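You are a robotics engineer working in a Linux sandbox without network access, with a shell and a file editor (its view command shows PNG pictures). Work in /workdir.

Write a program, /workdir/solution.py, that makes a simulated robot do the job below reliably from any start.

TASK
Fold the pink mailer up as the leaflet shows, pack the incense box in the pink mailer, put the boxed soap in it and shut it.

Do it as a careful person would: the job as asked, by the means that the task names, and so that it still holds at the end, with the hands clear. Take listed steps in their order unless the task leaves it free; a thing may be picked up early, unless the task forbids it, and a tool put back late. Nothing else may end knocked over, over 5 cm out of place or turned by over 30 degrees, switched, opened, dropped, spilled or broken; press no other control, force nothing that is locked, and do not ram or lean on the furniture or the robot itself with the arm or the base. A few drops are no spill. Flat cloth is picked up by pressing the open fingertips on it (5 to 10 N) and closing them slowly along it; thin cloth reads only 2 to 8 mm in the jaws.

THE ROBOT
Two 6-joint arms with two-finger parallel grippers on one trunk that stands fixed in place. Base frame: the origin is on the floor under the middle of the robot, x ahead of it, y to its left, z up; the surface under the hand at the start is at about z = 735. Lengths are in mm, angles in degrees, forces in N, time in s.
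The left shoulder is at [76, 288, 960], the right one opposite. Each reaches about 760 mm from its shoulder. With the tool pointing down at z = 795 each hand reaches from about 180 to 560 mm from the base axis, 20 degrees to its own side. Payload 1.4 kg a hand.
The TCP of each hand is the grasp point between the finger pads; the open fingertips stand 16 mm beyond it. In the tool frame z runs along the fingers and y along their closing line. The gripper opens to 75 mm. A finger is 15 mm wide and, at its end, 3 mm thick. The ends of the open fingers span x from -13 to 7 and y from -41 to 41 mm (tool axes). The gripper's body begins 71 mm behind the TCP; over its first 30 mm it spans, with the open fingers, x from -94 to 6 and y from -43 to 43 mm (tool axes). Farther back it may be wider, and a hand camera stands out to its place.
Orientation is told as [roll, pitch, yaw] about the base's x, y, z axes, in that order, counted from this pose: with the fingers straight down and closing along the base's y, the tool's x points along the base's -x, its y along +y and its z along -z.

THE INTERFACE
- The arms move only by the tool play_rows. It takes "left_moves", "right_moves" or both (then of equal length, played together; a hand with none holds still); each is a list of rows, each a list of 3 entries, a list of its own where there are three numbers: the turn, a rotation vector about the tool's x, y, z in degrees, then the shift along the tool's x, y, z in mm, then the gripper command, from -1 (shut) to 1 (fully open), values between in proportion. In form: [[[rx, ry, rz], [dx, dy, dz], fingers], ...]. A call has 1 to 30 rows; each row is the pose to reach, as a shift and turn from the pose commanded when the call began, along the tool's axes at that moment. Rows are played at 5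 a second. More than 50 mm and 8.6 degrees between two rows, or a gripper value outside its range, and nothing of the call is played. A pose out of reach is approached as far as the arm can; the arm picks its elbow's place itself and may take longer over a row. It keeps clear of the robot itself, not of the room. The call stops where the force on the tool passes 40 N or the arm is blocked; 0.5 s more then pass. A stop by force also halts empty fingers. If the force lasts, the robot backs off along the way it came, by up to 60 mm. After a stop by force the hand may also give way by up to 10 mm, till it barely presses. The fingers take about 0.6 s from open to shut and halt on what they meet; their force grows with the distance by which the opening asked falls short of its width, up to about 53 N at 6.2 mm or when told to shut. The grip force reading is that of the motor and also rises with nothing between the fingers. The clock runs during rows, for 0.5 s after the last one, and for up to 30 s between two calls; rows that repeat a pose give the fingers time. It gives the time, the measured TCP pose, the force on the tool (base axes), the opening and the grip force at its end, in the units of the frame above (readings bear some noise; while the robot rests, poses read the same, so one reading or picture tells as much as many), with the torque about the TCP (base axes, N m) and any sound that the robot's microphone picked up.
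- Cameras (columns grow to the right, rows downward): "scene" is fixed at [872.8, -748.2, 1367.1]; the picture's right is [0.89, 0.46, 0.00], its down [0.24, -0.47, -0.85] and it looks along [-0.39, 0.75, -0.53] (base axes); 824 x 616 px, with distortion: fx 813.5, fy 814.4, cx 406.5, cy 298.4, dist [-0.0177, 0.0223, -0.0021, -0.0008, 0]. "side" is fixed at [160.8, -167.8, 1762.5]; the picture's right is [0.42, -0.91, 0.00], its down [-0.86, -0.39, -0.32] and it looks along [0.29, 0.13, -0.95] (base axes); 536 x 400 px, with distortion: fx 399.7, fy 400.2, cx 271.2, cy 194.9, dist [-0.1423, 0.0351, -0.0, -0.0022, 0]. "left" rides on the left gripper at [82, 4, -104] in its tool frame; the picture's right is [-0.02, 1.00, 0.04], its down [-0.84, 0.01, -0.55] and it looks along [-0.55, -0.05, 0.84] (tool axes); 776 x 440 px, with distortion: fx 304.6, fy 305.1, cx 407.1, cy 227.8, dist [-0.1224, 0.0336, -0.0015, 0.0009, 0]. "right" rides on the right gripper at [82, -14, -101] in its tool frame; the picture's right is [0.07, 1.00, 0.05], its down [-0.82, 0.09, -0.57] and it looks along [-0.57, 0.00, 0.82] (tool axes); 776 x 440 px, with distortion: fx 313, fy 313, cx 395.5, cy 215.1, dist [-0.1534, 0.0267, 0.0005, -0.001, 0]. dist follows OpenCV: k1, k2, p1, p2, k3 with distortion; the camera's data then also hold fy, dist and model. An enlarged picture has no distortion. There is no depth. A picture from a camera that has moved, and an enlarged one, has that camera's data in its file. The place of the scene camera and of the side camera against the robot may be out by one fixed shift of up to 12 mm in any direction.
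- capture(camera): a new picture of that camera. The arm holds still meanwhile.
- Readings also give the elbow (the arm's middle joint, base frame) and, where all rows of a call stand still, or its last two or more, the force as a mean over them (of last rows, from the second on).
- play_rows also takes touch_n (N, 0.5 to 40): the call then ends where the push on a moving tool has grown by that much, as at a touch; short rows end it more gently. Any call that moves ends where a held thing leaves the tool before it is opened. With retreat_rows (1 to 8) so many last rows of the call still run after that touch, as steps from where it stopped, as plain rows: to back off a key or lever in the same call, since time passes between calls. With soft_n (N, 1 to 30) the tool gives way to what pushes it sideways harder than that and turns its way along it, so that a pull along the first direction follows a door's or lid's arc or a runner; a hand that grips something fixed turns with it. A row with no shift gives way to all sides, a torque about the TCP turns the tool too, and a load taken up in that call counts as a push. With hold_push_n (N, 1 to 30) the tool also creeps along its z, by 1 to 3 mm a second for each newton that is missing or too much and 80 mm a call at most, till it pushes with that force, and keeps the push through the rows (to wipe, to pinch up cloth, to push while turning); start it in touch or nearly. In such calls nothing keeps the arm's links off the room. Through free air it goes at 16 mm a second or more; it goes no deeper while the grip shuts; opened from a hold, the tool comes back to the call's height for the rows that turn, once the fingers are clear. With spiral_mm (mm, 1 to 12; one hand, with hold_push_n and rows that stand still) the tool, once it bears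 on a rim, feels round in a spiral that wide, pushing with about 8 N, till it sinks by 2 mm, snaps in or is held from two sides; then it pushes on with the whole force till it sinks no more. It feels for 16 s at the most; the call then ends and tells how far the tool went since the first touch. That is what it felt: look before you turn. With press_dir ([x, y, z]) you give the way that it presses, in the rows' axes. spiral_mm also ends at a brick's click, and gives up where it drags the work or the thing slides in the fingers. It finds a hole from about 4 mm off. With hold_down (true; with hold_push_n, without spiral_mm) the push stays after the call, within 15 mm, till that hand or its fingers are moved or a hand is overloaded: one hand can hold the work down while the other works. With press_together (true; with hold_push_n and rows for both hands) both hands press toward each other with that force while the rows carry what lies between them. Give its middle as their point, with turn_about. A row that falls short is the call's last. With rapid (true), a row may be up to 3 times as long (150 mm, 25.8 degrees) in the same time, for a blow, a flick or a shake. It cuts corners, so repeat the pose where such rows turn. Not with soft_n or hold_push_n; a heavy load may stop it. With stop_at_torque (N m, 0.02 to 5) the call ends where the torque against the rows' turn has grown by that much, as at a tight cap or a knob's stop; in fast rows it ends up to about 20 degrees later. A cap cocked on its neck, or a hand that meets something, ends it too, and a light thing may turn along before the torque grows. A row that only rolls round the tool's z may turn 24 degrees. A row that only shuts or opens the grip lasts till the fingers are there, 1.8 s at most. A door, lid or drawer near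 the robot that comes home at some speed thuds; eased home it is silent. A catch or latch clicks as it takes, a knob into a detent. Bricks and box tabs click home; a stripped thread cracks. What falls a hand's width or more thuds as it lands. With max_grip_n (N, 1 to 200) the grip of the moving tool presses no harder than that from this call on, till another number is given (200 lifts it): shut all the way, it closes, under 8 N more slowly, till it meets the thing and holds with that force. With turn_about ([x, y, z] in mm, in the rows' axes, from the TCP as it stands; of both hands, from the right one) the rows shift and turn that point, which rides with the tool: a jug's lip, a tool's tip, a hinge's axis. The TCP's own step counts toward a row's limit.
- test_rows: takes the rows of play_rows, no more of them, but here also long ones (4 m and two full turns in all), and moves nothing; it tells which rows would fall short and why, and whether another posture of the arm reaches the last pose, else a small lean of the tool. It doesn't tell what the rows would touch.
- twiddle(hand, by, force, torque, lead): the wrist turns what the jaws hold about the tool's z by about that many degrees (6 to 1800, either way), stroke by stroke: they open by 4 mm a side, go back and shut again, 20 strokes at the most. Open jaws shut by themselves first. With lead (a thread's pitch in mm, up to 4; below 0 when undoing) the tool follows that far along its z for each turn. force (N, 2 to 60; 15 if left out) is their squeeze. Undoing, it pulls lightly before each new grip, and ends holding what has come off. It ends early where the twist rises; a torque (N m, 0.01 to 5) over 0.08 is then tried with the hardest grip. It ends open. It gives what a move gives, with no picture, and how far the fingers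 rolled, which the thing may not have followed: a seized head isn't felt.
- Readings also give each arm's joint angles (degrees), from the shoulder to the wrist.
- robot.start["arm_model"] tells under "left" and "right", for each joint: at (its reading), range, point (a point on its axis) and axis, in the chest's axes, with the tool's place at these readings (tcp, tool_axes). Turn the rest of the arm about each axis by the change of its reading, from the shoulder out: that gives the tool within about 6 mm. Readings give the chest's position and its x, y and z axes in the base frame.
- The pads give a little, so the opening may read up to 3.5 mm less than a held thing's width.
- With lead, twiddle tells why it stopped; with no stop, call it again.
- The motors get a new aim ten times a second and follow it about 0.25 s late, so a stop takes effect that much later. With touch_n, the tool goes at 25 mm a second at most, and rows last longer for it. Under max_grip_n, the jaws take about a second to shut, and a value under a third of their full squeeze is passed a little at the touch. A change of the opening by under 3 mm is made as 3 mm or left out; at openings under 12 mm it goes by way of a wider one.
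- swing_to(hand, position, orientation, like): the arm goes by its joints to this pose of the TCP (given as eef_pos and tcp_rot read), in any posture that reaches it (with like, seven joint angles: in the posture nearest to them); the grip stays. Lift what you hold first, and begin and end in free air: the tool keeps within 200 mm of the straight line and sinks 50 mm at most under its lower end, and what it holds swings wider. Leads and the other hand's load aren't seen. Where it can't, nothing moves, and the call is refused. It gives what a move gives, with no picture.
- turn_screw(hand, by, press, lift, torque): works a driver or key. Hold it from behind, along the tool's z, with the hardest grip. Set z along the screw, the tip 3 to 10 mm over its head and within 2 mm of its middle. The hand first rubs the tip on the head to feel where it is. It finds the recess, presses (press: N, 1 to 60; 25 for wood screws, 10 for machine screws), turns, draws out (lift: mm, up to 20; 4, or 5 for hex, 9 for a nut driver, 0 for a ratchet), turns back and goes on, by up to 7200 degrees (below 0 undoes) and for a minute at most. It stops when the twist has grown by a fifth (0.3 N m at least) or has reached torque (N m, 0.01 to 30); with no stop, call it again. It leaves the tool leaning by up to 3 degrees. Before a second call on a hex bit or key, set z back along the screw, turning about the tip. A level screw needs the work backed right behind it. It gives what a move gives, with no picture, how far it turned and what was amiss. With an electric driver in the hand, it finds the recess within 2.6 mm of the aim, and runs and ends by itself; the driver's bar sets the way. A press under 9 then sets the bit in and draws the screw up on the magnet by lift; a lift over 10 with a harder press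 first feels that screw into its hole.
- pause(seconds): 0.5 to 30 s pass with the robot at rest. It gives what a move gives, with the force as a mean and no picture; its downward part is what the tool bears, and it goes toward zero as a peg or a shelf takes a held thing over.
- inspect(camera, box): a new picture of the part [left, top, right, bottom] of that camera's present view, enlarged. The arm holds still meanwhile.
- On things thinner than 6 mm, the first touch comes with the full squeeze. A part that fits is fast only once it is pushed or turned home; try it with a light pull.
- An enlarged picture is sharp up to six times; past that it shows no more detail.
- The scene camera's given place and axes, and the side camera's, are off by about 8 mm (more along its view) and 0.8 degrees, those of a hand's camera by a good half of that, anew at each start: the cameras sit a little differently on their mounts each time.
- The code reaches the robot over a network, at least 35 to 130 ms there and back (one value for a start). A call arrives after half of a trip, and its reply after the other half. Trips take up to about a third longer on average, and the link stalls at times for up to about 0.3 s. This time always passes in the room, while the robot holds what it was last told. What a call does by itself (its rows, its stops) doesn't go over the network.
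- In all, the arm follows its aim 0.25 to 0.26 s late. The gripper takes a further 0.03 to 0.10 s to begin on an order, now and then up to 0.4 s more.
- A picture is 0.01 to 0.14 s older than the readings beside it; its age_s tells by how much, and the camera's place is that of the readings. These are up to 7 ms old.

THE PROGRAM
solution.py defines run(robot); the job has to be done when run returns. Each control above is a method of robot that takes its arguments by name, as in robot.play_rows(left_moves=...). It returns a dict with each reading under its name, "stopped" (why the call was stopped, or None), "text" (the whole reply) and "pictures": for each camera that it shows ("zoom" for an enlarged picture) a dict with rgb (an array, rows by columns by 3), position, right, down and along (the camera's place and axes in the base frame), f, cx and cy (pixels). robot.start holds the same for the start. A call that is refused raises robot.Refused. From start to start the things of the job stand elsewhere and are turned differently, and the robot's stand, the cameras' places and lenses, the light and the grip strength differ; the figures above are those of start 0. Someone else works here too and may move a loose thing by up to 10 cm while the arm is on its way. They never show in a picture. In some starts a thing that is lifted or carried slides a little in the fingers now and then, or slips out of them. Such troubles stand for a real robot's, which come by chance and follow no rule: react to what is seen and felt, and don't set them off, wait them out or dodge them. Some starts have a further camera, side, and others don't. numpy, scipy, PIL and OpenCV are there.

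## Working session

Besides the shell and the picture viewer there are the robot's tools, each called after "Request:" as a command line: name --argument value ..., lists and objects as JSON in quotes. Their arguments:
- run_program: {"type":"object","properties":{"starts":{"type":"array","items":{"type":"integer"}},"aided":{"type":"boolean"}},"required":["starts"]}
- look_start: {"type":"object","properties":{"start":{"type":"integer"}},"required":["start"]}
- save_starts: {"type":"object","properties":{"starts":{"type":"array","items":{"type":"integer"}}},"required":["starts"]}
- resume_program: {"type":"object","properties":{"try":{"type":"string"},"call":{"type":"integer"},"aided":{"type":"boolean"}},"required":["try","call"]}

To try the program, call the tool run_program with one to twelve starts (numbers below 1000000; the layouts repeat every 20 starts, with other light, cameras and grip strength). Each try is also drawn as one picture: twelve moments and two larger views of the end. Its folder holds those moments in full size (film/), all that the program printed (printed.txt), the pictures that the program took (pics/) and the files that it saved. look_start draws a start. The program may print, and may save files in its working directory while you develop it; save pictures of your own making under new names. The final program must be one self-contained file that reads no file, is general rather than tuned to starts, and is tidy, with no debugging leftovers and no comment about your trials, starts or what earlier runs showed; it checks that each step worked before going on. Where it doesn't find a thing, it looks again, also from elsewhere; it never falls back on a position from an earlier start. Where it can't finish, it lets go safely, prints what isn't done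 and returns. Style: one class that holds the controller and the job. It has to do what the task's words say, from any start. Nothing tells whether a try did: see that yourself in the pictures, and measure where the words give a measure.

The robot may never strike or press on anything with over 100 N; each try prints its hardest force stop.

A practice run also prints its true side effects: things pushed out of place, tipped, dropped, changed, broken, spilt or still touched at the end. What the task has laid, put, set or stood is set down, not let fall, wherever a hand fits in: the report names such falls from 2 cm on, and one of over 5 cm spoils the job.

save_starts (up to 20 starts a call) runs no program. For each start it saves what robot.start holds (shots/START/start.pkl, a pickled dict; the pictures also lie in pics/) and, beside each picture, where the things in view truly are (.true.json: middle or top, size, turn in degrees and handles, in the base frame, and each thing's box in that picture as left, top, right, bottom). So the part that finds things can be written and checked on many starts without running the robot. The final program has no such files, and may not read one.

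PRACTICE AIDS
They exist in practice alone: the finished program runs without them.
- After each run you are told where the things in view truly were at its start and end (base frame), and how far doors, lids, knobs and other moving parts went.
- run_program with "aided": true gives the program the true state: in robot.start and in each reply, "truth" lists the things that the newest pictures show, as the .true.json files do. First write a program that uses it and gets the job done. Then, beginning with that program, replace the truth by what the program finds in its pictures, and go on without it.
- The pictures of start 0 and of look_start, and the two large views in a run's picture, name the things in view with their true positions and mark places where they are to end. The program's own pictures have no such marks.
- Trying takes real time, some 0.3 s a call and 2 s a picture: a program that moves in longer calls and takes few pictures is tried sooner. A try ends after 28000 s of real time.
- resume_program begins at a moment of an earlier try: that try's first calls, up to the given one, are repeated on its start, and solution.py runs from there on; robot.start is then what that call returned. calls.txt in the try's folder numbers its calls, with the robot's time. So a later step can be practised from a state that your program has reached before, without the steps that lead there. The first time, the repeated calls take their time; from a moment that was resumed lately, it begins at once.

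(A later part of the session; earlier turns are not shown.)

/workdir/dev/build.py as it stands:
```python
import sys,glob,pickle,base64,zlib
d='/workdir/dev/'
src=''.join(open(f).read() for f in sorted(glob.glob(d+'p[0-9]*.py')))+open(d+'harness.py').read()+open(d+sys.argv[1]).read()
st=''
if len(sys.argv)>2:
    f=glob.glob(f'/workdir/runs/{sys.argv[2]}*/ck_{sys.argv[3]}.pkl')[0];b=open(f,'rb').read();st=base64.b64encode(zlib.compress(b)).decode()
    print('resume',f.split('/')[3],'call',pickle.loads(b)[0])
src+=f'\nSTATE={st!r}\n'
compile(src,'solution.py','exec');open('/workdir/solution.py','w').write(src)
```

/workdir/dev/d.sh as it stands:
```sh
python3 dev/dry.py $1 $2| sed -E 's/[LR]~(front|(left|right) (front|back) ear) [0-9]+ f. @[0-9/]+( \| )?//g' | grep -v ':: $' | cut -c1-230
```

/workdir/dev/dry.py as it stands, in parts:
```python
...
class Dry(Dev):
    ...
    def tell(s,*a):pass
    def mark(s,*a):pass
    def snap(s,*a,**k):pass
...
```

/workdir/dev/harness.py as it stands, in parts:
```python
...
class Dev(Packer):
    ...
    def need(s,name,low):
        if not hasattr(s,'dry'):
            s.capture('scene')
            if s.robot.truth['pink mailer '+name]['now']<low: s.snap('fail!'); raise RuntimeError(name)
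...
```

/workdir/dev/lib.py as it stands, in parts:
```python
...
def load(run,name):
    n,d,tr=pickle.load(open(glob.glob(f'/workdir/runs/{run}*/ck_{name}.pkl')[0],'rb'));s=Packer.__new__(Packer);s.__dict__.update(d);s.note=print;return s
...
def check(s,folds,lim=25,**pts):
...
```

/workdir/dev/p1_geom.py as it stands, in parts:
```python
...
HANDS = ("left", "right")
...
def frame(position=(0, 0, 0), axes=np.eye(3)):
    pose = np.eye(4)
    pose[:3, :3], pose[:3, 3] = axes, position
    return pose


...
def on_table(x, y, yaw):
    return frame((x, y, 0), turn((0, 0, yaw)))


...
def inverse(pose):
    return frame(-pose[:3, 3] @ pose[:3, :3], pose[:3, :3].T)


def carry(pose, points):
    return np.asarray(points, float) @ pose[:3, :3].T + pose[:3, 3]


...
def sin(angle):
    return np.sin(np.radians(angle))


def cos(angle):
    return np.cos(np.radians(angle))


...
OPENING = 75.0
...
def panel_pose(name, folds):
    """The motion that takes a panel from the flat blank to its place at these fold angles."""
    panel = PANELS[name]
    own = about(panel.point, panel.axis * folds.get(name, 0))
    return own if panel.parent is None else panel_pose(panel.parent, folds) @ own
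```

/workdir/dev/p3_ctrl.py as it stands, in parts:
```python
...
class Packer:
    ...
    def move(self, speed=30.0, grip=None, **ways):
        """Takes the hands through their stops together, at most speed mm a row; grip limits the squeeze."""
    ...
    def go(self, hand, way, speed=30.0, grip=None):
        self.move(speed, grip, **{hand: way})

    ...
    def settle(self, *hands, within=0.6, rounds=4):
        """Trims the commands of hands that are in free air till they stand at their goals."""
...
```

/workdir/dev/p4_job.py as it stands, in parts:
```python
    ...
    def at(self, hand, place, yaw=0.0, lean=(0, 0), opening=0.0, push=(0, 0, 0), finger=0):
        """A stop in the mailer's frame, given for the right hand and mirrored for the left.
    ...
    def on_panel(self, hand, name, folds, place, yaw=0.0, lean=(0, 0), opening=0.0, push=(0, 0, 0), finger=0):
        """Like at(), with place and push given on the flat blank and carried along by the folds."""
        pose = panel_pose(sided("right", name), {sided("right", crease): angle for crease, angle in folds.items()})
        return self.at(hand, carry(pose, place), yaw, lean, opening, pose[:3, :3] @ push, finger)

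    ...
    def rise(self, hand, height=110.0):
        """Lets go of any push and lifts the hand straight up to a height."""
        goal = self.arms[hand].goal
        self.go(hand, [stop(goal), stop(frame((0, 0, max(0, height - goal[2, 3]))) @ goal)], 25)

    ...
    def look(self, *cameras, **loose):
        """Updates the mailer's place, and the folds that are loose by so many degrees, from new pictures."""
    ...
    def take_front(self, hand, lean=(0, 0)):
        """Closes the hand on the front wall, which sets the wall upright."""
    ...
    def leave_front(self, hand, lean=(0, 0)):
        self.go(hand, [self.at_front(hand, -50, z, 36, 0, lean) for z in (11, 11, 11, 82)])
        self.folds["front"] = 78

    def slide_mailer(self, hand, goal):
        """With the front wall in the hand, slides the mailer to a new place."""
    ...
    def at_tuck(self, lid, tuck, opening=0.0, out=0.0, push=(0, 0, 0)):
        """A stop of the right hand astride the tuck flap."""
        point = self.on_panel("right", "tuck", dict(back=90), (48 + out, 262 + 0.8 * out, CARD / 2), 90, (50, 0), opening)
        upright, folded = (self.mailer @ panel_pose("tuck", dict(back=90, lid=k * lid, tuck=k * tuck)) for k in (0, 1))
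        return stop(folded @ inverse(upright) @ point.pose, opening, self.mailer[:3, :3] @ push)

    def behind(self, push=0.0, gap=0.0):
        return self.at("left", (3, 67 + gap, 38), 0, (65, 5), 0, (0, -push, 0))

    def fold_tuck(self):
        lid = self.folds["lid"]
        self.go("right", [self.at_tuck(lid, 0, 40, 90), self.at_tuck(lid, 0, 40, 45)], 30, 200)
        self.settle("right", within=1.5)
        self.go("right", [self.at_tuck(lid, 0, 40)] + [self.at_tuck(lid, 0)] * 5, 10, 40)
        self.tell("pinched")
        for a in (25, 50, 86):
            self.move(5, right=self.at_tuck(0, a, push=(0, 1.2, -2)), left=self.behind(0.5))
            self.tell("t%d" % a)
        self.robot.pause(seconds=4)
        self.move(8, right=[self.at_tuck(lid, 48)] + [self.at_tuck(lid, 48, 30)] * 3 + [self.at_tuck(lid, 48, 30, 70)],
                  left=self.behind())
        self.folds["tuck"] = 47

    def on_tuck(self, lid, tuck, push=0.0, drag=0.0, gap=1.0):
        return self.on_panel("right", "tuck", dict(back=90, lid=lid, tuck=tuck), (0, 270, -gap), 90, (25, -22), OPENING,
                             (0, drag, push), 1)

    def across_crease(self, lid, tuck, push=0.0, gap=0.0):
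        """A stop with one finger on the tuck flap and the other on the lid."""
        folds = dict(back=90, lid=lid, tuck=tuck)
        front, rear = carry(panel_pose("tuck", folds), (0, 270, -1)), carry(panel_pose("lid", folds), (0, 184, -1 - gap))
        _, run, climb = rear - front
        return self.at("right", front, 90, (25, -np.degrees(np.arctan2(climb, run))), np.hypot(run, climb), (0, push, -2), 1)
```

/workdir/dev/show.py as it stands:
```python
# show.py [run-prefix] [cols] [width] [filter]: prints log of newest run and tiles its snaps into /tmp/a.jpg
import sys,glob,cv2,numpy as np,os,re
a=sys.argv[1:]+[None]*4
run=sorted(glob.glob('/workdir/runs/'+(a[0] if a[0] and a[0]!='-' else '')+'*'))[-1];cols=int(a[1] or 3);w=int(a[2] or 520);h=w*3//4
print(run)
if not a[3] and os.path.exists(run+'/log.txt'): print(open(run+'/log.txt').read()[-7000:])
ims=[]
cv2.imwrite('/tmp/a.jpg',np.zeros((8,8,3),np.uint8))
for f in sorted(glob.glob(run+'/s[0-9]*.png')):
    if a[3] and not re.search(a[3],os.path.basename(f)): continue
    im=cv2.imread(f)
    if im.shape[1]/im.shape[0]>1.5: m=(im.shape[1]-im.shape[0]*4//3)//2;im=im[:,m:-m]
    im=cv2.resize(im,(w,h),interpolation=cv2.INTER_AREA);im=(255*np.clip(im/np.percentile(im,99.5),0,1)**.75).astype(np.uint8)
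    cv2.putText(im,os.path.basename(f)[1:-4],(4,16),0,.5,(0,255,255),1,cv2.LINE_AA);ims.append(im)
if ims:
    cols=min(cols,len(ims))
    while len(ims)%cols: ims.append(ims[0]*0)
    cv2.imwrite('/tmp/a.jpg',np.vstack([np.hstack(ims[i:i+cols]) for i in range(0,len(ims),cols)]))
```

Request:
resume_program --try "053_start14" --call 519 --aided true

```text
start 14: the program ran to its end; ended at 845 s after 34 calls; force stops 0; side effects: mailer back is still touched; mailer flap is still touched; picture: runs/056_start14/film.png
truly, at the start (base frame, mm): pink mailer middle [419.0, -46.0, 745.0], turned -113.0 degrees; incense box middle [421.0, 310.0, 753.0], turned -90.0 degrees; pink mailer inside top [422.0, -47.0, 747.0], turned -113.0 degrees; boxed soap middle [439.0, -341.0, 754.0], turned -99.0 degrees; pink mailer left front ear middle [383.0, 96.0, 745.0], turned to -0.0 degrees (shut 90.0, open 0.0); pink mailer front wall middle [336.0, -10.0, 745.0], turned to 0.0 degrees (shut 90.0, open 0.0); pink mailer left outer wall middle [468.0, 69.0, 745.0], turned to -0.0 degrees (shut 90.0, open 0.0); pink mailer left wall top middle [482.0, 101.0, 745.0], turned to 0.0 degrees (shut 90.0, open 0.0); pink mailer left inner wall middle [496.0, 133.0, 745.0], turned to 0.0 degrees (shut 90.0, open 0.0); pink mailer right front ear middle [291.0, -117.0, 745.0], turned to -0.0 degrees (shut 90.0, open 0.0); pink mailer left back ear middle [547.0, 26.0, 745.0], turned to 0.0 degrees (shut 90.0, open 0.0); pink mailer back wall middle [502.0, -82.0, 745.0], turned to -0.0 degrees (shut 90.0, open 0.0); pink mailer right outer wall middle [369.0, -160.0, 745.0], turned to -0.0 degrees (shut 90.0, open 0.0); pressing board middle [466.0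, 69.0, 638.0], turned -89.0 degrees; pink mailer right wall top middle [355.0, -192.0, 745.0], turned to 0.0 degrees (shut 90.0, open 0.0); pink mailer right back ear middle [454.0, -188.0, 745.0], turned to 0.0 degrees (shut 90.0, open 0.0)
truly, at the end (base frame, mm): pink mailer middle [438.0, 9.0, 745.0], turned -91.0 degrees; incense box middle [431.0, 297.0, 753.0], turned -92.0 degrees; pink mailer inside top [442.0, 9.0, 747.0], turned -91.0 degrees; boxed soap middle [439.0, -341.0, 754.0], turned -99.0 degrees; pink mailer back wall middle [496.0, 8.0, 777.0], turned to 91.2 degrees (shut 90.0, open 0.0); pink mailer tuck flap middle [372.0, 10.0, 838.0], turned to 70.2 degrees (shut 90.0, open 0.0); pink mailer lid middle [443.0, 9.0, 833.0], turned to 63.3 degrees (shut 90.0, open 0.0); pink mailer front wall middle [379.0, 10.0, 776.0], turned to 90.1 degrees (shut 90.0, open 0.0); pink mailer right lid wing middle [432.0, -73.0, 812.0], turned to 88.4 degrees (shut 90.0, open 0.0); pink mailer left inner wall middle [439.0, 96.0, 778.0], turned to 96.0 degrees (shut 90.0, open 0.0); pink mailer left lid wing middle [434.0, 92.0, 812.0], turned to 88.4 degrees (shut 90.0, open 0.0); pink mailer right wall top middle [436.0, -81.0, 808.0], turned to 85.2 degrees (shut 90.0, open 0.0); pink mailer left wall top middle [439.0, 99.0, 809.0], turned to 83.3 degrees (shut 90.0, open 0.0); pink mailer left outer wall middle [439.0, 103.0, 777.0], turned to 89.6 degrees (shut 90.0, open 0.0); pink mailer right front ear middle [404.0, -81.0, 775.0], turned to 89.5 degrees (shut 90.0, open 0.0); pink mailer right inner wall middle [436.0, -77.0, 778.0], turned to 94.1 degrees (shut 90.0, open 0.0)
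truly, parts that move: pink mailer left front ear turns from 90 (shut) to 0 (open) degrees: -0 at the start, -0 to 89.5 on the way, 89.5 at the end; pink mailer front wall turns from 90 (shut) to 0 (open) degrees: 0 at the start, 0 to 90.1 on the way, 90.1 at the end; pink mailer left outer wall turns from 90 (shut) to 0 (open) degrees: -0 at the start, -0 to 89.6 on the way, 89.6 at the end; pink mailer left wall top turns from 90 (shut) to 0 (open) degrees: 0 at the start, 0 to 83.3 on the way, 83.3 at the end; pink mailer left inner wall turns from 90 (shut) to 0 (open) degrees: 0 at the start, 0 to 96 on the way, 96 at the end; pink mailer right front ear turns from 90 (shut) to 0 (open) degrees: -0 at the start, -0 to 89.5 on the way, 89.5 at the end; pink mailer left back ear turns from 90 (shut) to 0 (open) degrees: 0 at the start, 0 to 89.5 on the way, 89.5 at the end; pink mailer back wall turns from 90 (shut) to 0 (open) degrees: -0 at the start, -0 to 91.2 on the way, 91.2 at the end
```

```bash
cd /workdir; python3 dev/show.py - 4 360
```

```text
/workdir/runs/056_start14
look 236 {'x': 424.2, 'y': 3.0, 'yaw': -91.6, 'lid': 5.3}
behind [434, 7, 745] y-91 t0 F:90 B:89 lid:5 Lfe:90? Lbe:90 Lo:90 Lt:83 Li:96 Lw:86 Rfe:90? Rbe:90? Ro:90 Rt:85 Ri:94 Rw:84 | L -2.6,66.1,35.4 e 0.4,-0.9,-2.6 F -0,1,-1 w0.0 g46 | R 230.9,-32.1,125.3 e -1.0,0.8,0.3 F 0,-0,0 w0.0 g41
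pinched [433, 7, 745] y-91 t0 | R 48.1,46.4,201.5 e 0.1,0.3,-2.4 F 0,-0,1 w2.1 g36
t25 [434, 7, 749] y-91 t4 lid:10 tuck:16 | L -2.0,68.7,40.5 e 1.0,1.7,2.5 F 1,-0,1 w0.0 g46 | R 49.6,42.4,199.2 e 1.6,-5.9,-3.0 F 0,-1,2 w2.3 g37
t50 [434, 7, 750] y-91 t5 lid:9 tuck:44 | R 50.2,37.7,193.4 e 2.2,-2.0,-2.1 F -1,-0,3 w2.3 g37
t86 [433, 8, 751] y-91 t6 tuck:81 | R 49.2,34.2,179.0 e 1.2,0.4,-2.0 F 1,-1,3 w2.3 g36
tuck [433, 9, 745] y-91 t0 lid:8 | L -2.8,67.2,39.4 e 0.2,0.2,1.4 F -0,-1,0 w0.0 g46 | R 118.2,-15.3,229.4 e 0.2,1.3,2.0 F -1,1,-0 w30.2 g0
== mark tuck call 536 t 824.1
over tuck:46 | R -0.8,70.6,234.3 e -0.8,-0.6,0.4 F 1,-1,0 w75.0 g0
l6 t47 | R -1.3,56.9,213.7 e -1.3,0.1,-1.0 F -1,2,0 w75.0 g0
l15 t55 B:91 lid:16 tuck:51 | R -1.1,34.1,202.4 e -1.1,0.4,-0.7 F -1,2,2 w75.0 g0
l24 t63 lid:24 tuck:62 | R -0.7,15.9,188.0 e -0.7,1.8,0.3 F -1,2,3 w75.0 g0
l36 t68 lid:36 tuck:68 Rw:87 | R 0.4,-3.9,166.6 e 0.4,2.6,0.8 F 0,-0,4 w75.0 g0
l52 t72 [437, 9, 745] y-91 t0 lid:52 tuck:70 Lw:88 Rw:88 | L -1.7,67.3,39.9 e 1.3,0.3,1.9 F -1,3,-1 w0.0 g46 | R 0.1,-18.8,137.5 e 0.1,6.9,4.8 F -0,-1,3 w75.0 g0
== mark down call 544 t 837.1
(52, 75, 2.8, 6) lid:55 tuck:68 | L -1.6,67.4,38.8 e 1.4,0.4,0.8 F -1,1,-1 w0.0 g46 | R -1.0,-17.5,113.7 e -1.0,4.5,0.4 F 0,-4,3 w75.0 g0
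(52, 75, 2.5) tuck:67 | R -1.1,-18.7,111.5 e -1.1,5.2,0.6 F 1,-3,2 w72.2 g1
(52, 95, 2) lid:60 | R 0.4,-24.2,104.7 e 0.4,-4.3,-1.9 F -1,-2,2 w63.2 g1
(52, 112, 2) [438, 9, 745] y-91 t0 lid:63 tuck:70 | R 1.1,-28.9,100.2 e 1.1,-13.2,-4.1 F 0,-3,3 w54.6 g2
(52, 112, 2)
half
== mark half call 551 t 844.7
fail! F:90 B:91 lid:63 tuck:70 Lfe:90? Lbe:90? Lo:90 Lt:83 Li:96 Lw:88 Rfe:90 Rbe:90? Ro:90? Rt:85 Ri:94 Rw:88
FAILED tuck flap
real time 88 calls 553
```

View /tmp/a.jpg

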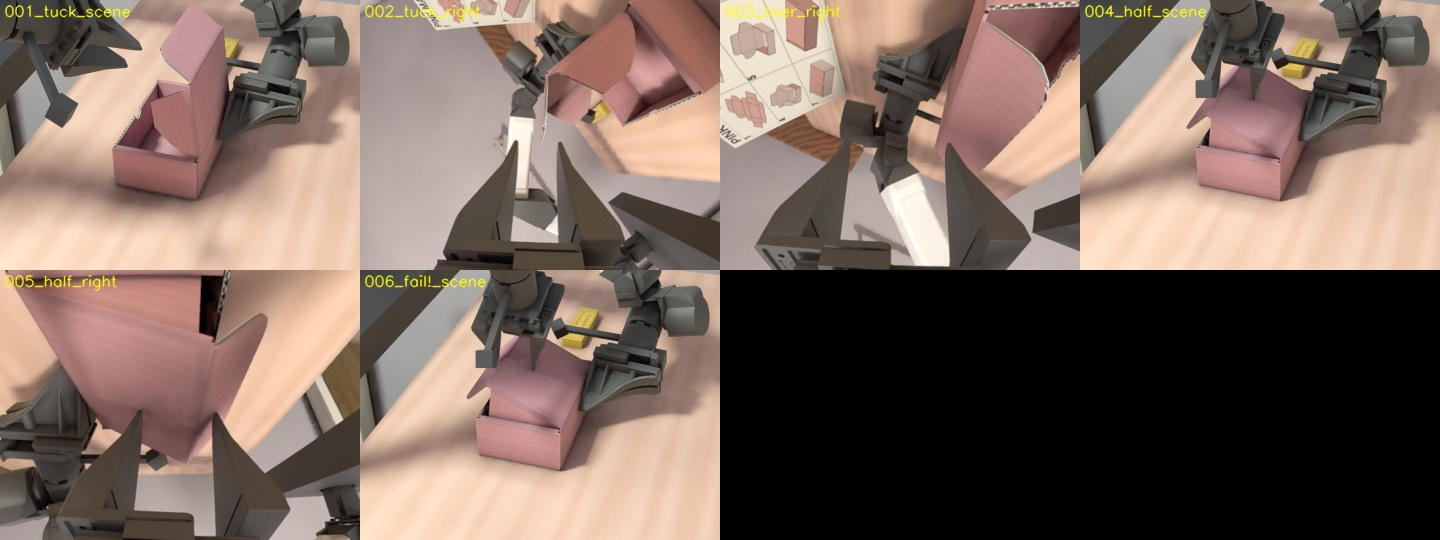

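```bash
cd /workdir
python3 - <<'EOF'
s=open('/workdir/dev/p4_job.py').read()
s=s[:s.index("    def behind(")]+'''    def fold_tuck(self):
        lid = self.folds["lid"]
        self.go("right", [self.at_tuck(lid, 0, 40, 90), self.at_tuck(lid, 0, 40, 45)], 30, 200)
        self.settle("right", within=1.5)
        self.go("right", [self.at_tuck(lid, 0, 40)] + [self.at_tuck(lid, 0)] * 5, 10, 40)
        self.tell("pinched")
        self.go("right", [self.at_tuck(lid + 2, a - lid, push=(0, 0.3, -3)) for a in (25, 50, 84)], 5)
        self.robot.pause(seconds=4)
        self.tell("twisted")
        self.go("right", [self.at_tuck(lid + 2, 46)] + [self.at_tuck(lid + 2, 46, 30)] * 3 + [self.at_tuck(lid + 2, 46, 30, 70)], 8)
        self.folds["tuck"] = 44

    def lower_lid(self):
        def tip(lid, tuck, push=0.0, gap=3.0):
            return self.on_panel("right", "tuck", dict(back=90, lid=lid, tuck=tuck), (10, 268, -gap), 60, (25, -22), 0, (0, 0, push))

        lid, tuck = self.folds["lid"], self.folds["tuck"]
        self.go("right", [self.at("right", (100, -60, 235), 60, (40, -35)), tip(lid, tuck, gap=25)], 25, 200)
        self.settle("right", within=1.5)
        for way in [(lid, tuck), (15, tuck + 6, 1.5), (24, tuck + 15, 2.5), (38, tuck + 14, 2), (54, tuck + 12, 1.5)]:
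            self.go("right", tip(*way), 5)
            self.tell(str(way))
        self.folds.update(lid=54, tuck=tuck + 10)

    def over_hinge(self, lid, press=0.0, brace=0.0, gap=0.0):
        """A stop of the left hand with one finger behind the back wall and the other on the lid."""
        pose = panel_pose("lid", dict(back=90, lid=lid))
        front = carry(pose, (0, 182, -4 - gap))
        _, run, drop = (0, 62 + gap, 54 + gap / 2) - front
        return self.at("left", front, 90, (50, -np.degrees(np.arctan2(drop, run))), min(OPENING, np.hypot(run, drop)),
                       press * pose[:3, 2] - (0, brace, 0), 1)

    def shoehorn(self, lid, tuck, push=0.0, gap=0.0):
        """A stop of the right hand with the slope of its nose against the edge of the tuck flap."""
        slope = min(lid + tuck - 52, 90)
        normal, down = np.array([0, sin(slope), -cos(slope)]), np.array([0, -cos(slope), -sin(slope)])
        edge = carry(panel_pose("tuck", dict(back=90, lid=lid, tuck=tuck)), (0, 292.7, 0))
        point = self.at("right", edge + np.interp(tuck, (60, 100), (24, 13)) * down - gap * normal, 0, (12, 48.7 - slope), 0, push * normal)
        point.pose = point.pose @ frame((6.5, 0, 0))
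        return point
'''
open('/workdir/dev/p4_job.py','w').write(s)
EOF
cat > /tmp/t.py <<'EOF'
exec(open('/workdir/dev/lib.py').read())
s=load('053','left')
F=dict(s.folds,back=90,front=90)
for x in (410,440):
  s.mailer=on_table(x,0,-90); print(x)
  print(check(s,dict(F,lid=54,tuck=56),8,left=s.over_hinge(54),right=s.on_panel("right", "tuck", dict(back=90, lid=54, tuck=56), (10, 268, -3), 60, (25, -22))))
  for l,t in [(52,45),(52,70),(52,90),(52,110)]:
    p=s.shoehorn(l,t);print(' ',l,t,carry(inverse(s.mailer),p.pose[:3,3]),check(s,dict(F,lid=l,tuck=t),8,left=s.over_hinge(l),right=p))
  for l in (70,90): print(s.over_hinge(l).opening,check(s,dict(F,lid=l,tuck=95),8,left=s.over_hinge(l)))
EOF
python3 /tmp/t.py
```

```text
410
L q[ 20  80  24  85  27 -52] MISS 5 | back 2 f+ | lid 3 f- | R q[ 46  13 116  16  87 -14] | tuck 3 f+
  52 45 [   0.1 -110.6  113.3] L q[ 19  80  24  85  26 -51] MISS 6 | back 2 f+ | lid 3 f- | R q[41 30 91 51 77 43] | tuck 2 f-
  52 70 [ -0.5 -93.   84.5] L q[ 19  80  24  85  26 -51] MISS 6 | back 2 f+ | lid 3 f- | R q[ 48  20 114  21  97  50] | tuck 2 f+ | SHELF 37
  52 90 [ -0.9 -71.9  72.1] L q[ 19  80  24  85  26 -51] MISS 6 | back 2 f+ | lid 3 f- | R q[ 54  18 127  -3 115  52] | tuck 2 f+ | SHELF 19
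  52 110 [ -0.9 -55.   65.3] L q[ 19  80  24  85  26 -51] MISS 6 | back 2 f+ | lid 3 f- | R q[ 52  21 125  -4 114  50] | front 2 f- | tuck 1 f- | SHELF 36
67.94102263761044 L q[ 21  66  49  67  32 -56] | back 1 f+ | lid 1 f-
65.0 L q[ 23  48  81  34  39 -54] | back 2 f+ | lid 1 f-
440
L q[ 17  84  18  85  20 -65] MISS 18 | back 3 f+ | lid 1 f- | R q[ 42  17 110  18  85 -17] | tuck 3 f+
  52 45 [   0.1 -110.6  113.3] L q[ 17  84  18  85  19 -65] MISS 19 | back 3 f+ | lid 1 f- | R q[39 36 83 55 77 40] | tuck 2 f-
  52 70 [ -0.5 -93.   84.5] L q[ 17  84  18  85  19 -65] MISS 19 | back 3 f+ | lid 1 f- | R q[ 45  23 109  22  96  47] | tuck 2 f+
  52 90 [ -0.9 -71.9  72.1] L q[ 17  84  18  85  19 -65] MISS 19 | back 3 f+ | lid 1 f- | R q[ 50  21 123  -3 113  48] | tuck 2 f+ | SHELF 50
  52 110 [ -0.9 -55.   65.3] L q[ 17  84  18  85  19 -65] MISS 19 | back 3 f+ | lid 1 f- | R q[ 48  24 121  -4 112  46] | front 2 f+ | tuck 1 f-
67.94102263761044 L q[ 20  81  18  82  32 -57] MISS 1 | back 2 f+ | lid 1 f-
65.0 L q[ 22  55  69  41  38 -56] | back 2 f+ | lid 1 f-
```

```bash
cd /workdir; cat > /tmp/t.py <<'EOF'
exec(open('/workdir/dev/lib.py').read())
s=load('053','left')
F=dict(s.folds,back=90,front=90)
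for x,y,yw in [(420,0,-70),(420,0,-55),(420,40,-55),(400,20,-45),(420,40,-35)]:
  s.mailer=on_table(x,y,yw); print(x,y,yw)
  print('  ',check(s,dict(F,lid=54,tuck=56),0,left=s.over_hinge(52,gap=8),right=s.on_panel("right", "tuck", dict(back=90, lid=54, tuck=56), (10, 268, -3), 60, (25, -22))))
  for l,t in [(52,45),(52,90)]:
    p=s.shoehorn(l,t);print('  ',l,t,check(s,dict(F,lid=l,tuck=t),0,right=p))
  for t in (0,80): print('  twist',check(s,dict(F,lid=7,tuck=t),0,right=s.at_tuck(7,t)))
EOF
python3 /tmp/t.py
```

```text
420 0 -70
   L q[ 16  59  66  43  25 -25] | R q[ 38  14 114  21  72 -38]
   52 45 R q[37 34 86 58 76 18]
   52 90 R q[ 44  15 134 -13  96  27] | SHELF 43
  twist R q[ 20  46  51  75  39 -89]
  twist R q[ 20  34 142 -85  39 -88]
420 0 -55
   L q[15 44 97  3 30  1] | R q[ 33  18 108  31  63 -58]
   52 45 R q[35 37 81 64 77  0]
   52 90 R q[ 36  15 134 -13  81  10]
  twist R q[  21   54   36   85   39 -101] MISS 8
  twist R q[ 16  38 130 -76  20 -91]
420 40 -55
   L q[10 44 97 11 28 -7] | R q[ 38  22 103  30  65 -53]
   52 45 R q[39 42 72 67 77  5]
   52 90 R q[ 41  19 128 -12  84  14]
  twist R q[ 25  60  25  85  38 -95] MISS 8
  twist R q[ 22  40 127 -75  26 -89]
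400 20 -45
   L q[ 13  35 118 -17  36  13] | R q[ 34  20 105  36  60 -67]
   52 45 R q[38 38 80 66 78 -7]
   52 90 R q[ 36  16 133 -11  74   3]
  twist R q[  25   54   36   85   39 -106] MISS 13
  twist R q[ 18  40 125 -69  12 -93]
420 40 -35
   L q[ 10  33 124 -27  41  20] | R q[ 33  30  90  48  57 -80]
   52 45 R q[ 37  47  63  75  79 -18]
   52 90 R q[ 33  23 121  -3  66  -8]
  twist R q[  27   62   23   85   39 -108] MISS 23
  twist R q[  19   44  108  -43    5 -107] MISS 1
```

```bash
cd /workdir; sed -i 's/(12, 48.7 - slope)/(20, 48.7 - slope)/' dev/p4_job.py
cat > dev/e.py <<'EOF'
def experiment(s):
    def peek(**k): s.go('left',s.at('left',(170,-70,130),0,(20,0),55),35,200); s.look('left',**k)
    peek(lid=5); s.go('right',s.at('right',(260,30,150),30)); s.take_front('left'); s.slide_mailer('left',on_table(425,0,-65)); s.leave_front('left'); s.folds['front']=90; s.rise('left'); peek(lid=5); s.snap('turned',('left',)); s.mark('turned')
    s.fold_tuck(); s.snap('tuck',('left','right')); s.mark('tuck')
    s.lower_lid(); s.snap('low',('left','right')); s.mark('low')
    s.go('left',[s.at('left',(150,60,150),70,(45,20),75),s.over_hinge(54,gap=30),s.over_hinge(54,gap=8)],25,200); s.settle('left',within=1); s.go('left',[s.over_hinge(53,1)]*3,4); s.tell('over')
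    s.go('right',[s.at('right',(30,-85,160),50,(25,-10)),s.shoehorn(52,42,gap=12)],20); s.settle('right',within=1.5); s.snap('horn',('scene',)); s.mark('horn')
    for t,f in [(42,0),(55,1.5),(70,3),(85,3.3),(100,3.3),(112,3)]:
        p=s.shoehorn(52,t,f); s.move(4,right=p,left=s.over_hinge(52,1.5,max(0,p.push@s.mailer[:3,1]-1.8))); s.tell('t%d'%t)
    s.snap('half',('scene','right','left')); s.mark('half'); s.need('tuck flap',102)
    for l in (60,70):
        s.go('left',s.over_hinge(l,3),3); s.snap('l%d'%l,('right',))
    s.mark('in')
    s.go('right',[s.shoehorn(52,112),s.shoehorn(52,112,gap=30)],10); s.tell('free')
    for l,f in ((80,4),(88,5),(90,10),(90,18)):
        s.go('left',s.over_hinge(l,f),3); s.tell('l%d'%l)
    s.robot.pause(seconds=4); s.snap('pressed')
    s.rise('left',150); s.tell('up'); s.robot.pause(seconds=10); s.snap('end!',('scene','right'))
EOF
python3 dev/build.py e.py 053 left; sh dev/d.sh | sed -E 's/(L~(back|lid)|R~(tuck|lid)) [0-9] (f.) @[0-9/]+( \| )?//g' | grep -v ':: $'
```

```text
resume 053_start14 call 519
approach:721<take_front:797 :: L~left wing 7 f+ @0/1
fold_tuck:988<experiment:1106 :: ik right -16 [ 10.  45.  37.  85.  38. -95.] @0/2
fold_tuck:990<experiment:1106 :: ik right -8 [ 16.  50.  36.  85.  39. -94.] @0/6 | 
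dry: rows 270 calls 40
```

```bash
cd /workdir; sed -i 's/(48 + out, 262 + 0.8 \* out, CARD \/ 2), 90, (50, 0)/(48 + out, 262 + 0.55 * out, CARD \/ 2), 90, (60, 0)/' dev/p4_job.py
python3 dev/build.py e.py 053 left; sh dev/d.sh | sed -E 's/(L~(back|lid)|R~(tuck|lid)) [0-9] (f.) @[0-9/]+( \| )?//g' | grep -v ':: $'
```

```text
resume 053_start14 call 519
approach:721<take_front:797 :: L~left wing 7 f+ @0/1
fold_tuck:988<experiment:1106 :: ik right -16 [  7.  49.  40.  85.  29. -99.] @0/2
fold_tuck:990<experiment:1106 :: ik right -9 [ 13.  53.  39.  85.  29. -98.] @0/6 | 
fold_tuck:995<experiment:1106 :: ik right -5 [   4.   19.  110.   21.   18. -116.] @4/5
dry: rows 268 calls 40
```

```bash
cd /workdir; sed -i 's/(48 + out, 262 + 0.55 \* out, CARD \/ 2), 90, (60, 0)/(48 + out, 262 + 0.8 * out, CARD \/ 2), 90, (50, 0)/' dev/p4_job.py; sed -i 's/(425,0,-65)/(420,0,-71)/' dev/e.py;  sed -i 's/(20, 48.7 - slope)/(26, 48.7 - slope)/' dev/p4_job.py
python3 dev/build.py e.py 053 left; sh dev/d.sh | sed -E 's/(L~(back|lid)|R~(tuck|lid)) [0-9] (f.) @[0-9/]+( \| )?//g' | grep -v ':: $'
```

```text
resume 053_start14 call 519
approach:721<take_front:797 :: L~left wing 7 f+ @0/1
fold_tuck:988<experiment:1106 :: ik right -10 [  9.  41.  43.  85.  38. -93.] @0/2
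experiment:1111 :: shelf 47  @0/1
experiment:1116 :: shelf 35  @1/2
experiment:1118 :: shelf 35  @0/1 | 
experiment:1118 :: shelf 35  @0/1 | 
experiment:1118 :: shelf 35  @0/1 | 
experiment:1118 :: shelf 35  @0/1 | 
rise:716<experiment:1120 :: shelf 35  @0/2 | 
dry: rows 269 calls 40
```

```bash
cd /workdir; sed -i 's/s.shoehorn(52,112,gap=30)/s.shoehorn(52,112,gap=12),s.at("right",(150,-90,95),0,(26,-20))/' dev/e.py
python3 dev/build.py e.py 053 left; sh dev/d.sh | sed -E 's/(L~(back|lid)|R~(tuck|lid)) [0-9] (f.) @[0-9/]+( \| )?//g' | grep -v ':: $'
```

```text
resume 053_start14 call 519
approach:721<take_front:797 :: L~left wing 7 f+ @0/1
fold_tuck:988<experiment:1106 :: ik right -10 [  9.  41.  43.  85.  38. -93.] @0/2
experiment:1111 :: shelf 47  @0/1
dry: rows 283 calls 40
```

Request:
resume_program --try "053_start14" --call 519 --aided true

```text
start 14: the program ran to its end; ended at 874 s after 52 calls; force stops 0; side effects: none; picture: runs/057_start14/film.png
truly, at the start (base frame, mm): pink mailer middle [419.0, -46.0, 745.0], turned -113.0 degrees; incense box middle [421.0, 310.0, 753.0], turned -90.0 degrees; pink mailer inside top [422.0, -47.0, 747.0], turned -113.0 degrees; boxed soap middle [439.0, -341.0, 754.0], turned -99.0 degrees; pink mailer left front ear middle [383.0, 96.0, 745.0], turned to -0.0 degrees (shut 90.0, open 0.0); pink mailer front wall middle [336.0, -10.0, 745.0], turned to 0.0 degrees (shut 90.0, open 0.0); pink mailer left outer wall middle [468.0, 69.0, 745.0], turned to -0.0 degrees (shut 90.0, open 0.0); pink mailer left wall top middle [482.0, 101.0, 745.0], turned to 0.0 degrees (shut 90.0, open 0.0); pink mailer left inner wall middle [496.0, 133.0, 745.0], turned to 0.0 degrees (shut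 90.0, open 0.0); pink mailer right front ear middle [291.0, -117.0, 745.0], turned to -0.0 degrees (shut 90.0, open 0.0); pink mailer left back ear middle [547.0, 26.0, 745.0], turned to 0.0 degrees (shut 90.0, open 0.0); pink mailer back wall middle [502.0, -82.0, 745.0], turned to -0.0 degrees (shut 90.0, open 0.0); pink mailer right outer wall middle [369.0, -160.0, 745.0], turned to -0.0 degrees (shut 90.0, open 0.0); pressing board middle [466.0, 69.0, 638.0], turned -89.0 degrees; pink mailer right wall top middle [355.0, -192.0, 745.0], turned to 0.0 degrees (shut 90.0, open 0.0); pink mailer right back ear middle [454.0, -188.0, 745.0], turned to 0.0 degrees (shut 90.0, open 0.0)
truly, at the end (base frame, mm): pink mailer middle [625.0, 19.0, 745.0], turned -73.0 degrees; incense box middle [431.0, 297.0, 753.0], turned -92.0 degrees; pink mailer inside top [629.0, 20.0, 747.0], turned -73.0 degrees; boxed soap middle [439.0, -341.0, 754.0], turned -99.0 degrees; pink mailer front wall middle [569.0, 2.0, 776.0], turned to 90.1 degrees (shut 90.0, open 0.0); pink mailer left front ear middle [568.0, 96.0, 775.0], turned to 89.5 degrees (shut 90.0, open 0.0); pink mailer left wall top middle [599.0, 105.0, 809.0], turned to 83.4 degrees (shut 90.0, open 0.0); pink mailer left inner wall middle [600.0, 102.0, 778.0], turned to 95.9 degrees (shut 90.0, open 0.0); pink mailer left outer wall middle [598.0, 108.0, 777.0], turned to 89.6 degrees (shut 90.0, open 0.0); pink mailer left lid wing middle [618.0, 104.0, 856.0], turned to 86.1 degrees (shut 90.0, open 0.0); pink mailer left back ear middle [630.0, 115.0, 775.0], turned to 89.5 degrees (shut 90.0, open 0.0); pink mailer lid middle [664.0, 31.0, 863.0], turned to 17.5 degrees (shut 90.0, open 0.0); pink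 mailer tuck flap middle [636.0, 22.0, 943.0], turned to 4.4 degrees (shut 90.0, open 0.0); pink mailer right wall top middle [652.0, -67.0, 808.0], turned to 85.2 degrees (shut 90.0, open 0.0); pink mailer right inner wall middle [651.0, -64.0, 778.0], turned to 94.1 degrees (shut 90.0, open 0.0); pink mailer right outer wall middle [653.0, -70.0, 777.0], turned to 89.6 degrees (shut 90.0, open 0.0)
truly, parts that move: pink mailer left front ear turns from 90 (shut) to 0 (open) degrees: -0 at the start, -0 to 89.5 on the way, 89.5 at the end; pink mailer front wall turns from 90 (shut) to 0 (open) degrees: 0 at the start, 0 to 90.1 on the way, 90.1 at the end; pink mailer left outer wall turns from 90 (shut) to 0 (open) degrees: -0 at the start, -0 to 89.6 on the way, 89.6 at the end; pink mailer left wall top turns from 90 (shut) to 0 (open) degrees: 0 at the start, 0 to 83.4 on the way, 83.4 at the end; pink mailer left inner wall turns from 90 (shut) to 0 (open) degrees: 0 at the start, 0 to 96 on the way, 95.9 at the end; pink mailer right front ear turns from 90 (shut) to 0 (open) degrees: -0 at the start, -0 to 89.5 on the way, 89.5 at the end; pink mailer left back ear turns from 90 (shut) to 0 (open) degrees: 0 at the start, 0 to 89.5 on the way, 89.5 at the end; pink mailer back wall turns from 90 (shut) to 0 (open) degrees: -0 at the start, -0 to 91.2 on the way, 90.8 at the end
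```

```bash
cd /workdir; python3 dev/show.py - 5 320
```

```text
/workdir/runs/057_start14
look 218 {'x': 424.7, 'y': 3.3, 'yaw': -91.6, 'lid': 4.8}
pinched [439, 7, 746] y-91 t0 F:90 B:89 lid:6 Lfe:90? Lbe:90 Lo:90 Lt:83 Li:96 Lw:86 Rfe:90? Rbe:90? Ro:90 Rt:85 Ri:94 Rw:84 | L -32.1,-56.4,9.6 e -2.1,0.6,0.6 F -1,-0,-0 w2.5 g20 | R 260.1,31.8,148.4 e 0.1,1.8,-1.6 F 0,0,-1 w0.0 g41
look 267 {'x': 423.1, 'y': 0.6, 'yaw': -71.9, 'lid': 5.5}
turned [434, 3, 745] y-71 t0 | L -170.9,-76.0,130.5 e -1.6,-0.2,0.5 F -0,0,1 w55.4 g0
== mark turned call 535 t 815.1
pinched [436, 3, 746] y-72 t1 | R 49.4,45.3,206.3 e 1.4,-0.3,2.4 F -1,-1,-1 w2.1 g37
twisted [609, 62, 796] y-72 t61 B:91 lid:17 tuck:2 | R 48.6,13.6,156.5 e 0.6,-5.3,-23.6 F 0,-1,2 w2.1 g37
tuck [612, 64, 745] y-74 t0 lid:15 tuck:4 | R 119.5,-20.7,227.5 e 1.5,0.5,0.9 F -0,-0,-0 w30.2 g0
== mark tuck call 542 t 837.3
(np.float64(5.49154944952763), 44) | R 9.3,26.3,199.9 e -0.7,-1.0,-2.6 F 1,2,0 w0.0 g46
(15, 50, 1.5) | R 11.6,-6.3,183.6 e 1.6,-9.2,-9.1 F -1,3,1 w0.0 g46
(24, 59, 2.5) | R 12.7,-28.5,166.6 e 2.7,-10.4,-11.1 F 1,1,-1 w0.0 g46
(38, 58, 2) | R 13.5,-48.5,148.6 e 3.5,-5.3,-7.6 F -1,1,0 w0.0 g46
(54, 56, 1.5) | R 11.3,-66.8,120.8 e 1.3,-2.0,-4.7 F 0,1,-0 w0.0 g46
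low
== mark low call 550 t 850.3
  ! 551 play_rows {'the left forearm leant on something, up to 7 N': ''}
over [623, 23, 745] y-73 t0 lid:19 | L -1.0,35.5,74.5 e -1.0,-2.7,-5.0 F -1,-1,0 w69.1 g0
horn [624, 21, 745] y-73 t0 lid:18 | R 0.4,-120.3,125.7 e 0.0,-0.6,-0.6 F -1,1,-0 w0.0 g46
== mark horn call 560 t 865.0
t42 | L -2.0,33.5,75.0 e -2.0,-5.0,-4.8 F -0,-1,-0 w69.1 g0 | R -0.8,-111.0,118.6 e -1.1,0.7,1.2 F -1,-3,1 w0.0 g46
t55 | R -1.6,-97.7,99.8 e -1.3,7.9,-0.2 F -0,2,0 w0.0 g46
t70 [625, 20, 745] y-73 t0 | L -1.7,31.0,72.9 e -1.7,-7.5,-7.0 F 0,-0,1 w69.1 g0 | R 0.1,-75.5,91.5 e 1.1,17.5,6.8 F -1,1,0 w0.0 g46
t85 [625, 19, 745] y-73 t0 | L -3.0,28.0,70.9 e -3.0,-10.6,-9.0 F -1,-1,-0 w69.1 g0 | R -1.7,-56.9,89.8 e -0.0,20.5,15.0 F -0,1,0 w0.0 g46
t100 | L -3.1,28.0,72.3 e -3.1,-10.6,-7.6 F 0,-1,0 w69.1 g0 | R -2.8,-44.7,86.6 e -0.9,19.2,16.9 F 0,1,-0 w0.0 g46
t112 | L -2.7,28.1,71.2 e -2.7,-10.4,-8.7 F -0,-3,0 w69.1 g0 | R -2.7,-32.7,83.8 e -0.8,20.5,18.8 F 0,-1,1 w0.0 g46
half
== mark half call 569 t 873.5
fail! F:90 B:91? lid:18 tuck:4 Lfe:90 Lbe:90 Lo:90 Lt:83 Li:96 Lw:86 Rfe:90? Rbe:90? Ro:90 Rt:85 Ri:94 Rw:84?
FAILED tuck flap
real time 113 calls 571
```

View /tmp/a.jpg

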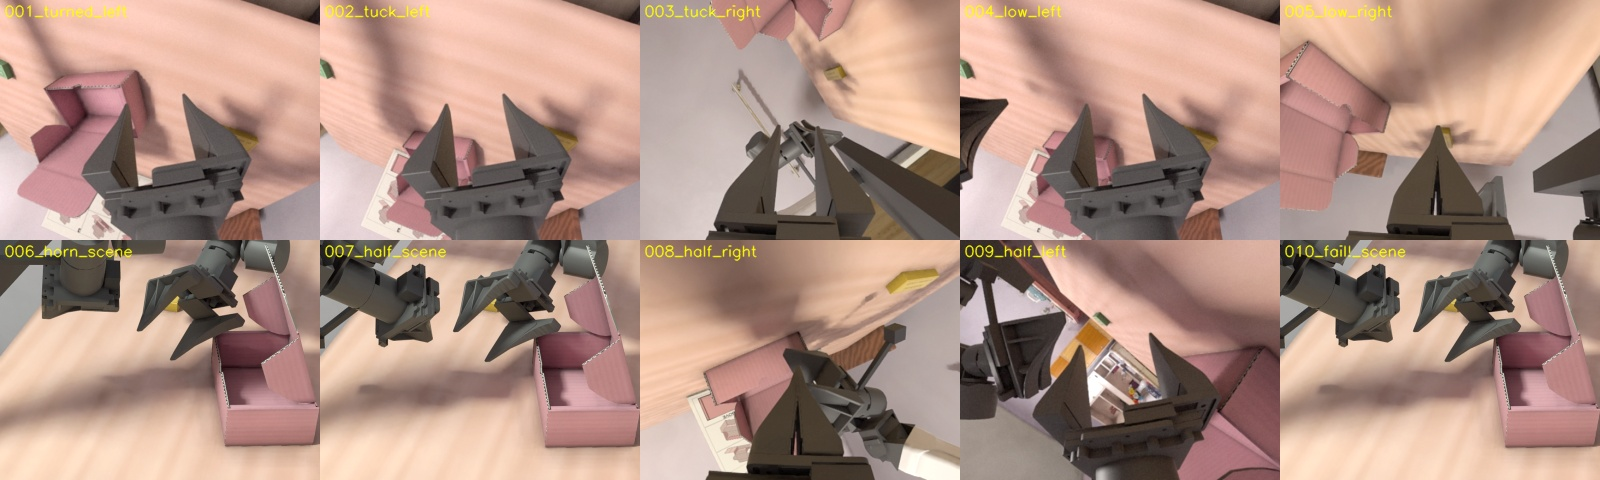

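```bash
cd /workdir; python3 - <<'EOF'
s=open('/workdir/dev/p4_job.py').read()
a=s.index("    def fold_tuck(");b=s.index("    def lower_lid(")
s=s[:a]+'''    def fold_tuck(self):
        """Twists the tuck flap forward while the left hand backs the mailer."""
        def behind(gap, push=0.0):
            return self.at("left", (3, 67 + gap, 38), 0, (65, 7), 0, (0, -push, 0))

        lid = self.folds["lid"]
        way = [self.at("left", (190, 60, 110), 0, (35, 0)), self.at("left", (130, 95, 50), 0, (65, 7)), behind(25), behind(12)]
        self.move(30, 200, left=way, right=[self.at_tuck(lid, 0, 40, 90), self.at_tuck(lid, 0, 40, 45)])
        self.settle(*HANDS, within=1.5)
        self.move(10, 40, left=behind(0), right=[self.at_tuck(lid, 0, 40)] + [self.at_tuck(lid, 0)] * 5)
        self.tell("pinched")
        self.move(5, left=behind(0, 0.5), right=[self.at_tuck(lid - 3, a - lid, push=(0, 1.2, -2)) for a in (25, 50, 90)])
        self.robot.pause(seconds=4)
        self.tell("twisted")
        self.move(8, left=behind(0), right=[self.at_tuck(lid + 2, 46, opening) for opening in (0, 30, 30, 30)])
        self.move(left=way[::-1], right=self.at_tuck(lid + 2, 46, 30, 70))
        self.folds["tuck"] = 45

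'''+s[b:]
open('/workdir/dev/p4_job.py','w').write(s)
s=open('/workdir/dev/e.py').read().split('\n')
del s[2]
s='\n'.join(s).replace("s.mark('tuck')","s.mark('tuck'); s.need('tuck flap',35)").replace("s.mark('low')","s.mark('low'); s.need('lid',45)")
open('/workdir/dev/e.py','w').write(s)
EOF
python3 dev/build.py e.py 057 turned; sh dev/d.sh | sed -E 's/(L~(back|lid)|R~(tuck|lid)) [0-9] (f.) @[0-9/]+( \| )?//g' | grep -v ':: $'
```

```text
resume 057_start14 call 535
fold_tuck:993<experiment:1111 :: ik right -9 [  9.  41.  43.  85.  38. -93.] @0/4
dry: rows 220 calls 28
```

Request:
resume_program --try "057_start14" --call 535 --aided true

```text
start 14: the program ran to its end; ended at 909 s after 58 calls; force stops 0; side effects: none; picture: runs/058_start14/film.png
truly, at the start (base frame, mm): pink mailer middle [419.0, -46.0, 745.0], turned -113.0 degrees; incense box middle [421.0, 310.0, 753.0], turned -90.0 degrees; pink mailer inside top [422.0, -47.0, 747.0], turned -113.0 degrees; boxed soap middle [439.0, -341.0, 754.0], turned -99.0 degrees; pink mailer left front ear middle [383.0, 96.0, 745.0], turned to -0.0 degrees (shut 90.0, open 0.0); pink mailer front wall middle [336.0, -10.0, 745.0], turned to 0.0 degrees (shut 90.0, open 0.0); pink mailer left outer wall middle [468.0, 69.0, 745.0], turned to -0.0 degrees (shut 90.0, open 0.0); pink mailer left wall top middle [482.0, 101.0, 745.0], turned to 0.0 degrees (shut 90.0, open 0.0); pink mailer left inner wall middle [496.0, 133.0, 745.0], turned to 0.0 degrees (shut 90.0, open 0.0); pink mailer right front ear middle [291.0, -117.0, 745.0], turned to -0.0 degrees (shut 90.0, open 0.0); pink mailer left back ear middle [547.0, 26.0, 745.0], turned to 0.0 degrees (shut 90.0, open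 0.0); pink mailer back wall middle [502.0, -82.0, 745.0], turned to -0.0 degrees (shut 90.0, open 0.0); pink mailer right outer wall middle [369.0, -160.0, 745.0], turned to -0.0 degrees (shut 90.0, open 0.0); pressing board middle [466.0, 69.0, 638.0], turned -89.0 degrees; pink mailer right wall top middle [355.0, -192.0, 745.0], turned to 0.0 degrees (shut 90.0, open 0.0); pink mailer right back ear middle [454.0, -188.0, 745.0], turned to 0.0 degrees (shut 90.0, open 0.0)
truly, at the end (base frame, mm): pink mailer middle [420.0, -23.0, 745.0], turned -47.0 degrees; incense box middle [431.0, 297.0, 753.0], turned -92.0 degrees; pink mailer inside top [423.0, -20.0, 747.0], turned -47.0 degrees; boxed soap middle [439.0, -341.0, 754.0], turned -99.0 degrees; pink mailer lid middle [428.0, -16.0, 841.0], turned to 53.4 degrees (shut 90.0, open 0.0); pink mailer tuck flap middle [375.0, -66.0, 865.0], turned to 53.9 degrees (shut 90.0, open 0.0); pink mailer right lid wing middle [475.0, -85.0, 823.0], turned to 88.2 degrees (shut 90.0, open 0.0); pink mailer back wall middle [463.0, 17.0, 777.0], turned to 91.2 degrees (shut 90.0, open 0.0); pink mailer right wall top middle [482.0, -89.0, 808.0], turned to 85.2 degrees (shut 90.0, open 0.0); pink mailer left lid wing middle [361.0, 35.0, 823.0], turned to 88.2 degrees (shut 90.0, open 0.0); pink mailer front wall middle [378.0, -63.0, 776.0], turned to 91.0 degrees (shut 90.0, open 0.0); pink mailer left wall top middle [358.0, 43.0, 809.0], turned to 83.3 degrees (shut 90.0, open 0.0); pink mailer right inner wall middle [480.0, -86.0, 778.0], turned to 94.1 degrees (shut 90.0, open 0.0); pink mailer right outer wall middle [484.0, -91.0, 777.0], turned to 89.6 degrees (shut 90.0, open 0.0); pink mailer left inner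 wall middle [361.0, 40.0, 778.0], turned to 96.0 degrees (shut 90.0, open 0.0); pink mailer left outer wall middle [356.0, 45.0, 777.0], turned to 89.6 degrees (shut 90.0, open 0.0)
truly, parts that move: pink mailer left front ear turns from 90 (shut) to 0 (open) degrees: -0 at the start, -0 to 89.5 on the way, 89.5 at the end; pink mailer front wall turns from 90 (shut) to 0 (open) degrees: 0 at the start, 0 to 91.2 on the way, 91 at the end; pink mailer left outer wall turns from 90 (shut) to 0 (open) degrees: -0 at the start, -0 to 89.6 on the way, 89.6 at the end; pink mailer left wall top turns from 90 (shut) to 0 (open) degrees: 0 at the start, 0 to 83.3 on the way, 83.3 at the end; pink mailer left inner wall turns from 90 (shut) to 0 (open) degrees: 0 at the start, 0 to 96 on the way, 96 at the end; pink mailer right front ear turns from 90 (shut) to 0 (open) degrees: -0 at the start, -0 to 89.5 on the way, 89.5 at the end; pink mailer left back ear turns from 90 (shut) to 0 (open) degrees: 0 at the start, 0 to 89.5 on the way, 89.5 at the end; pink mailer back wall turns from 90 (shut) to 0 (open) degrees: -0 at the start, -0 to 91.2 on the way, 91.2 at the end
```

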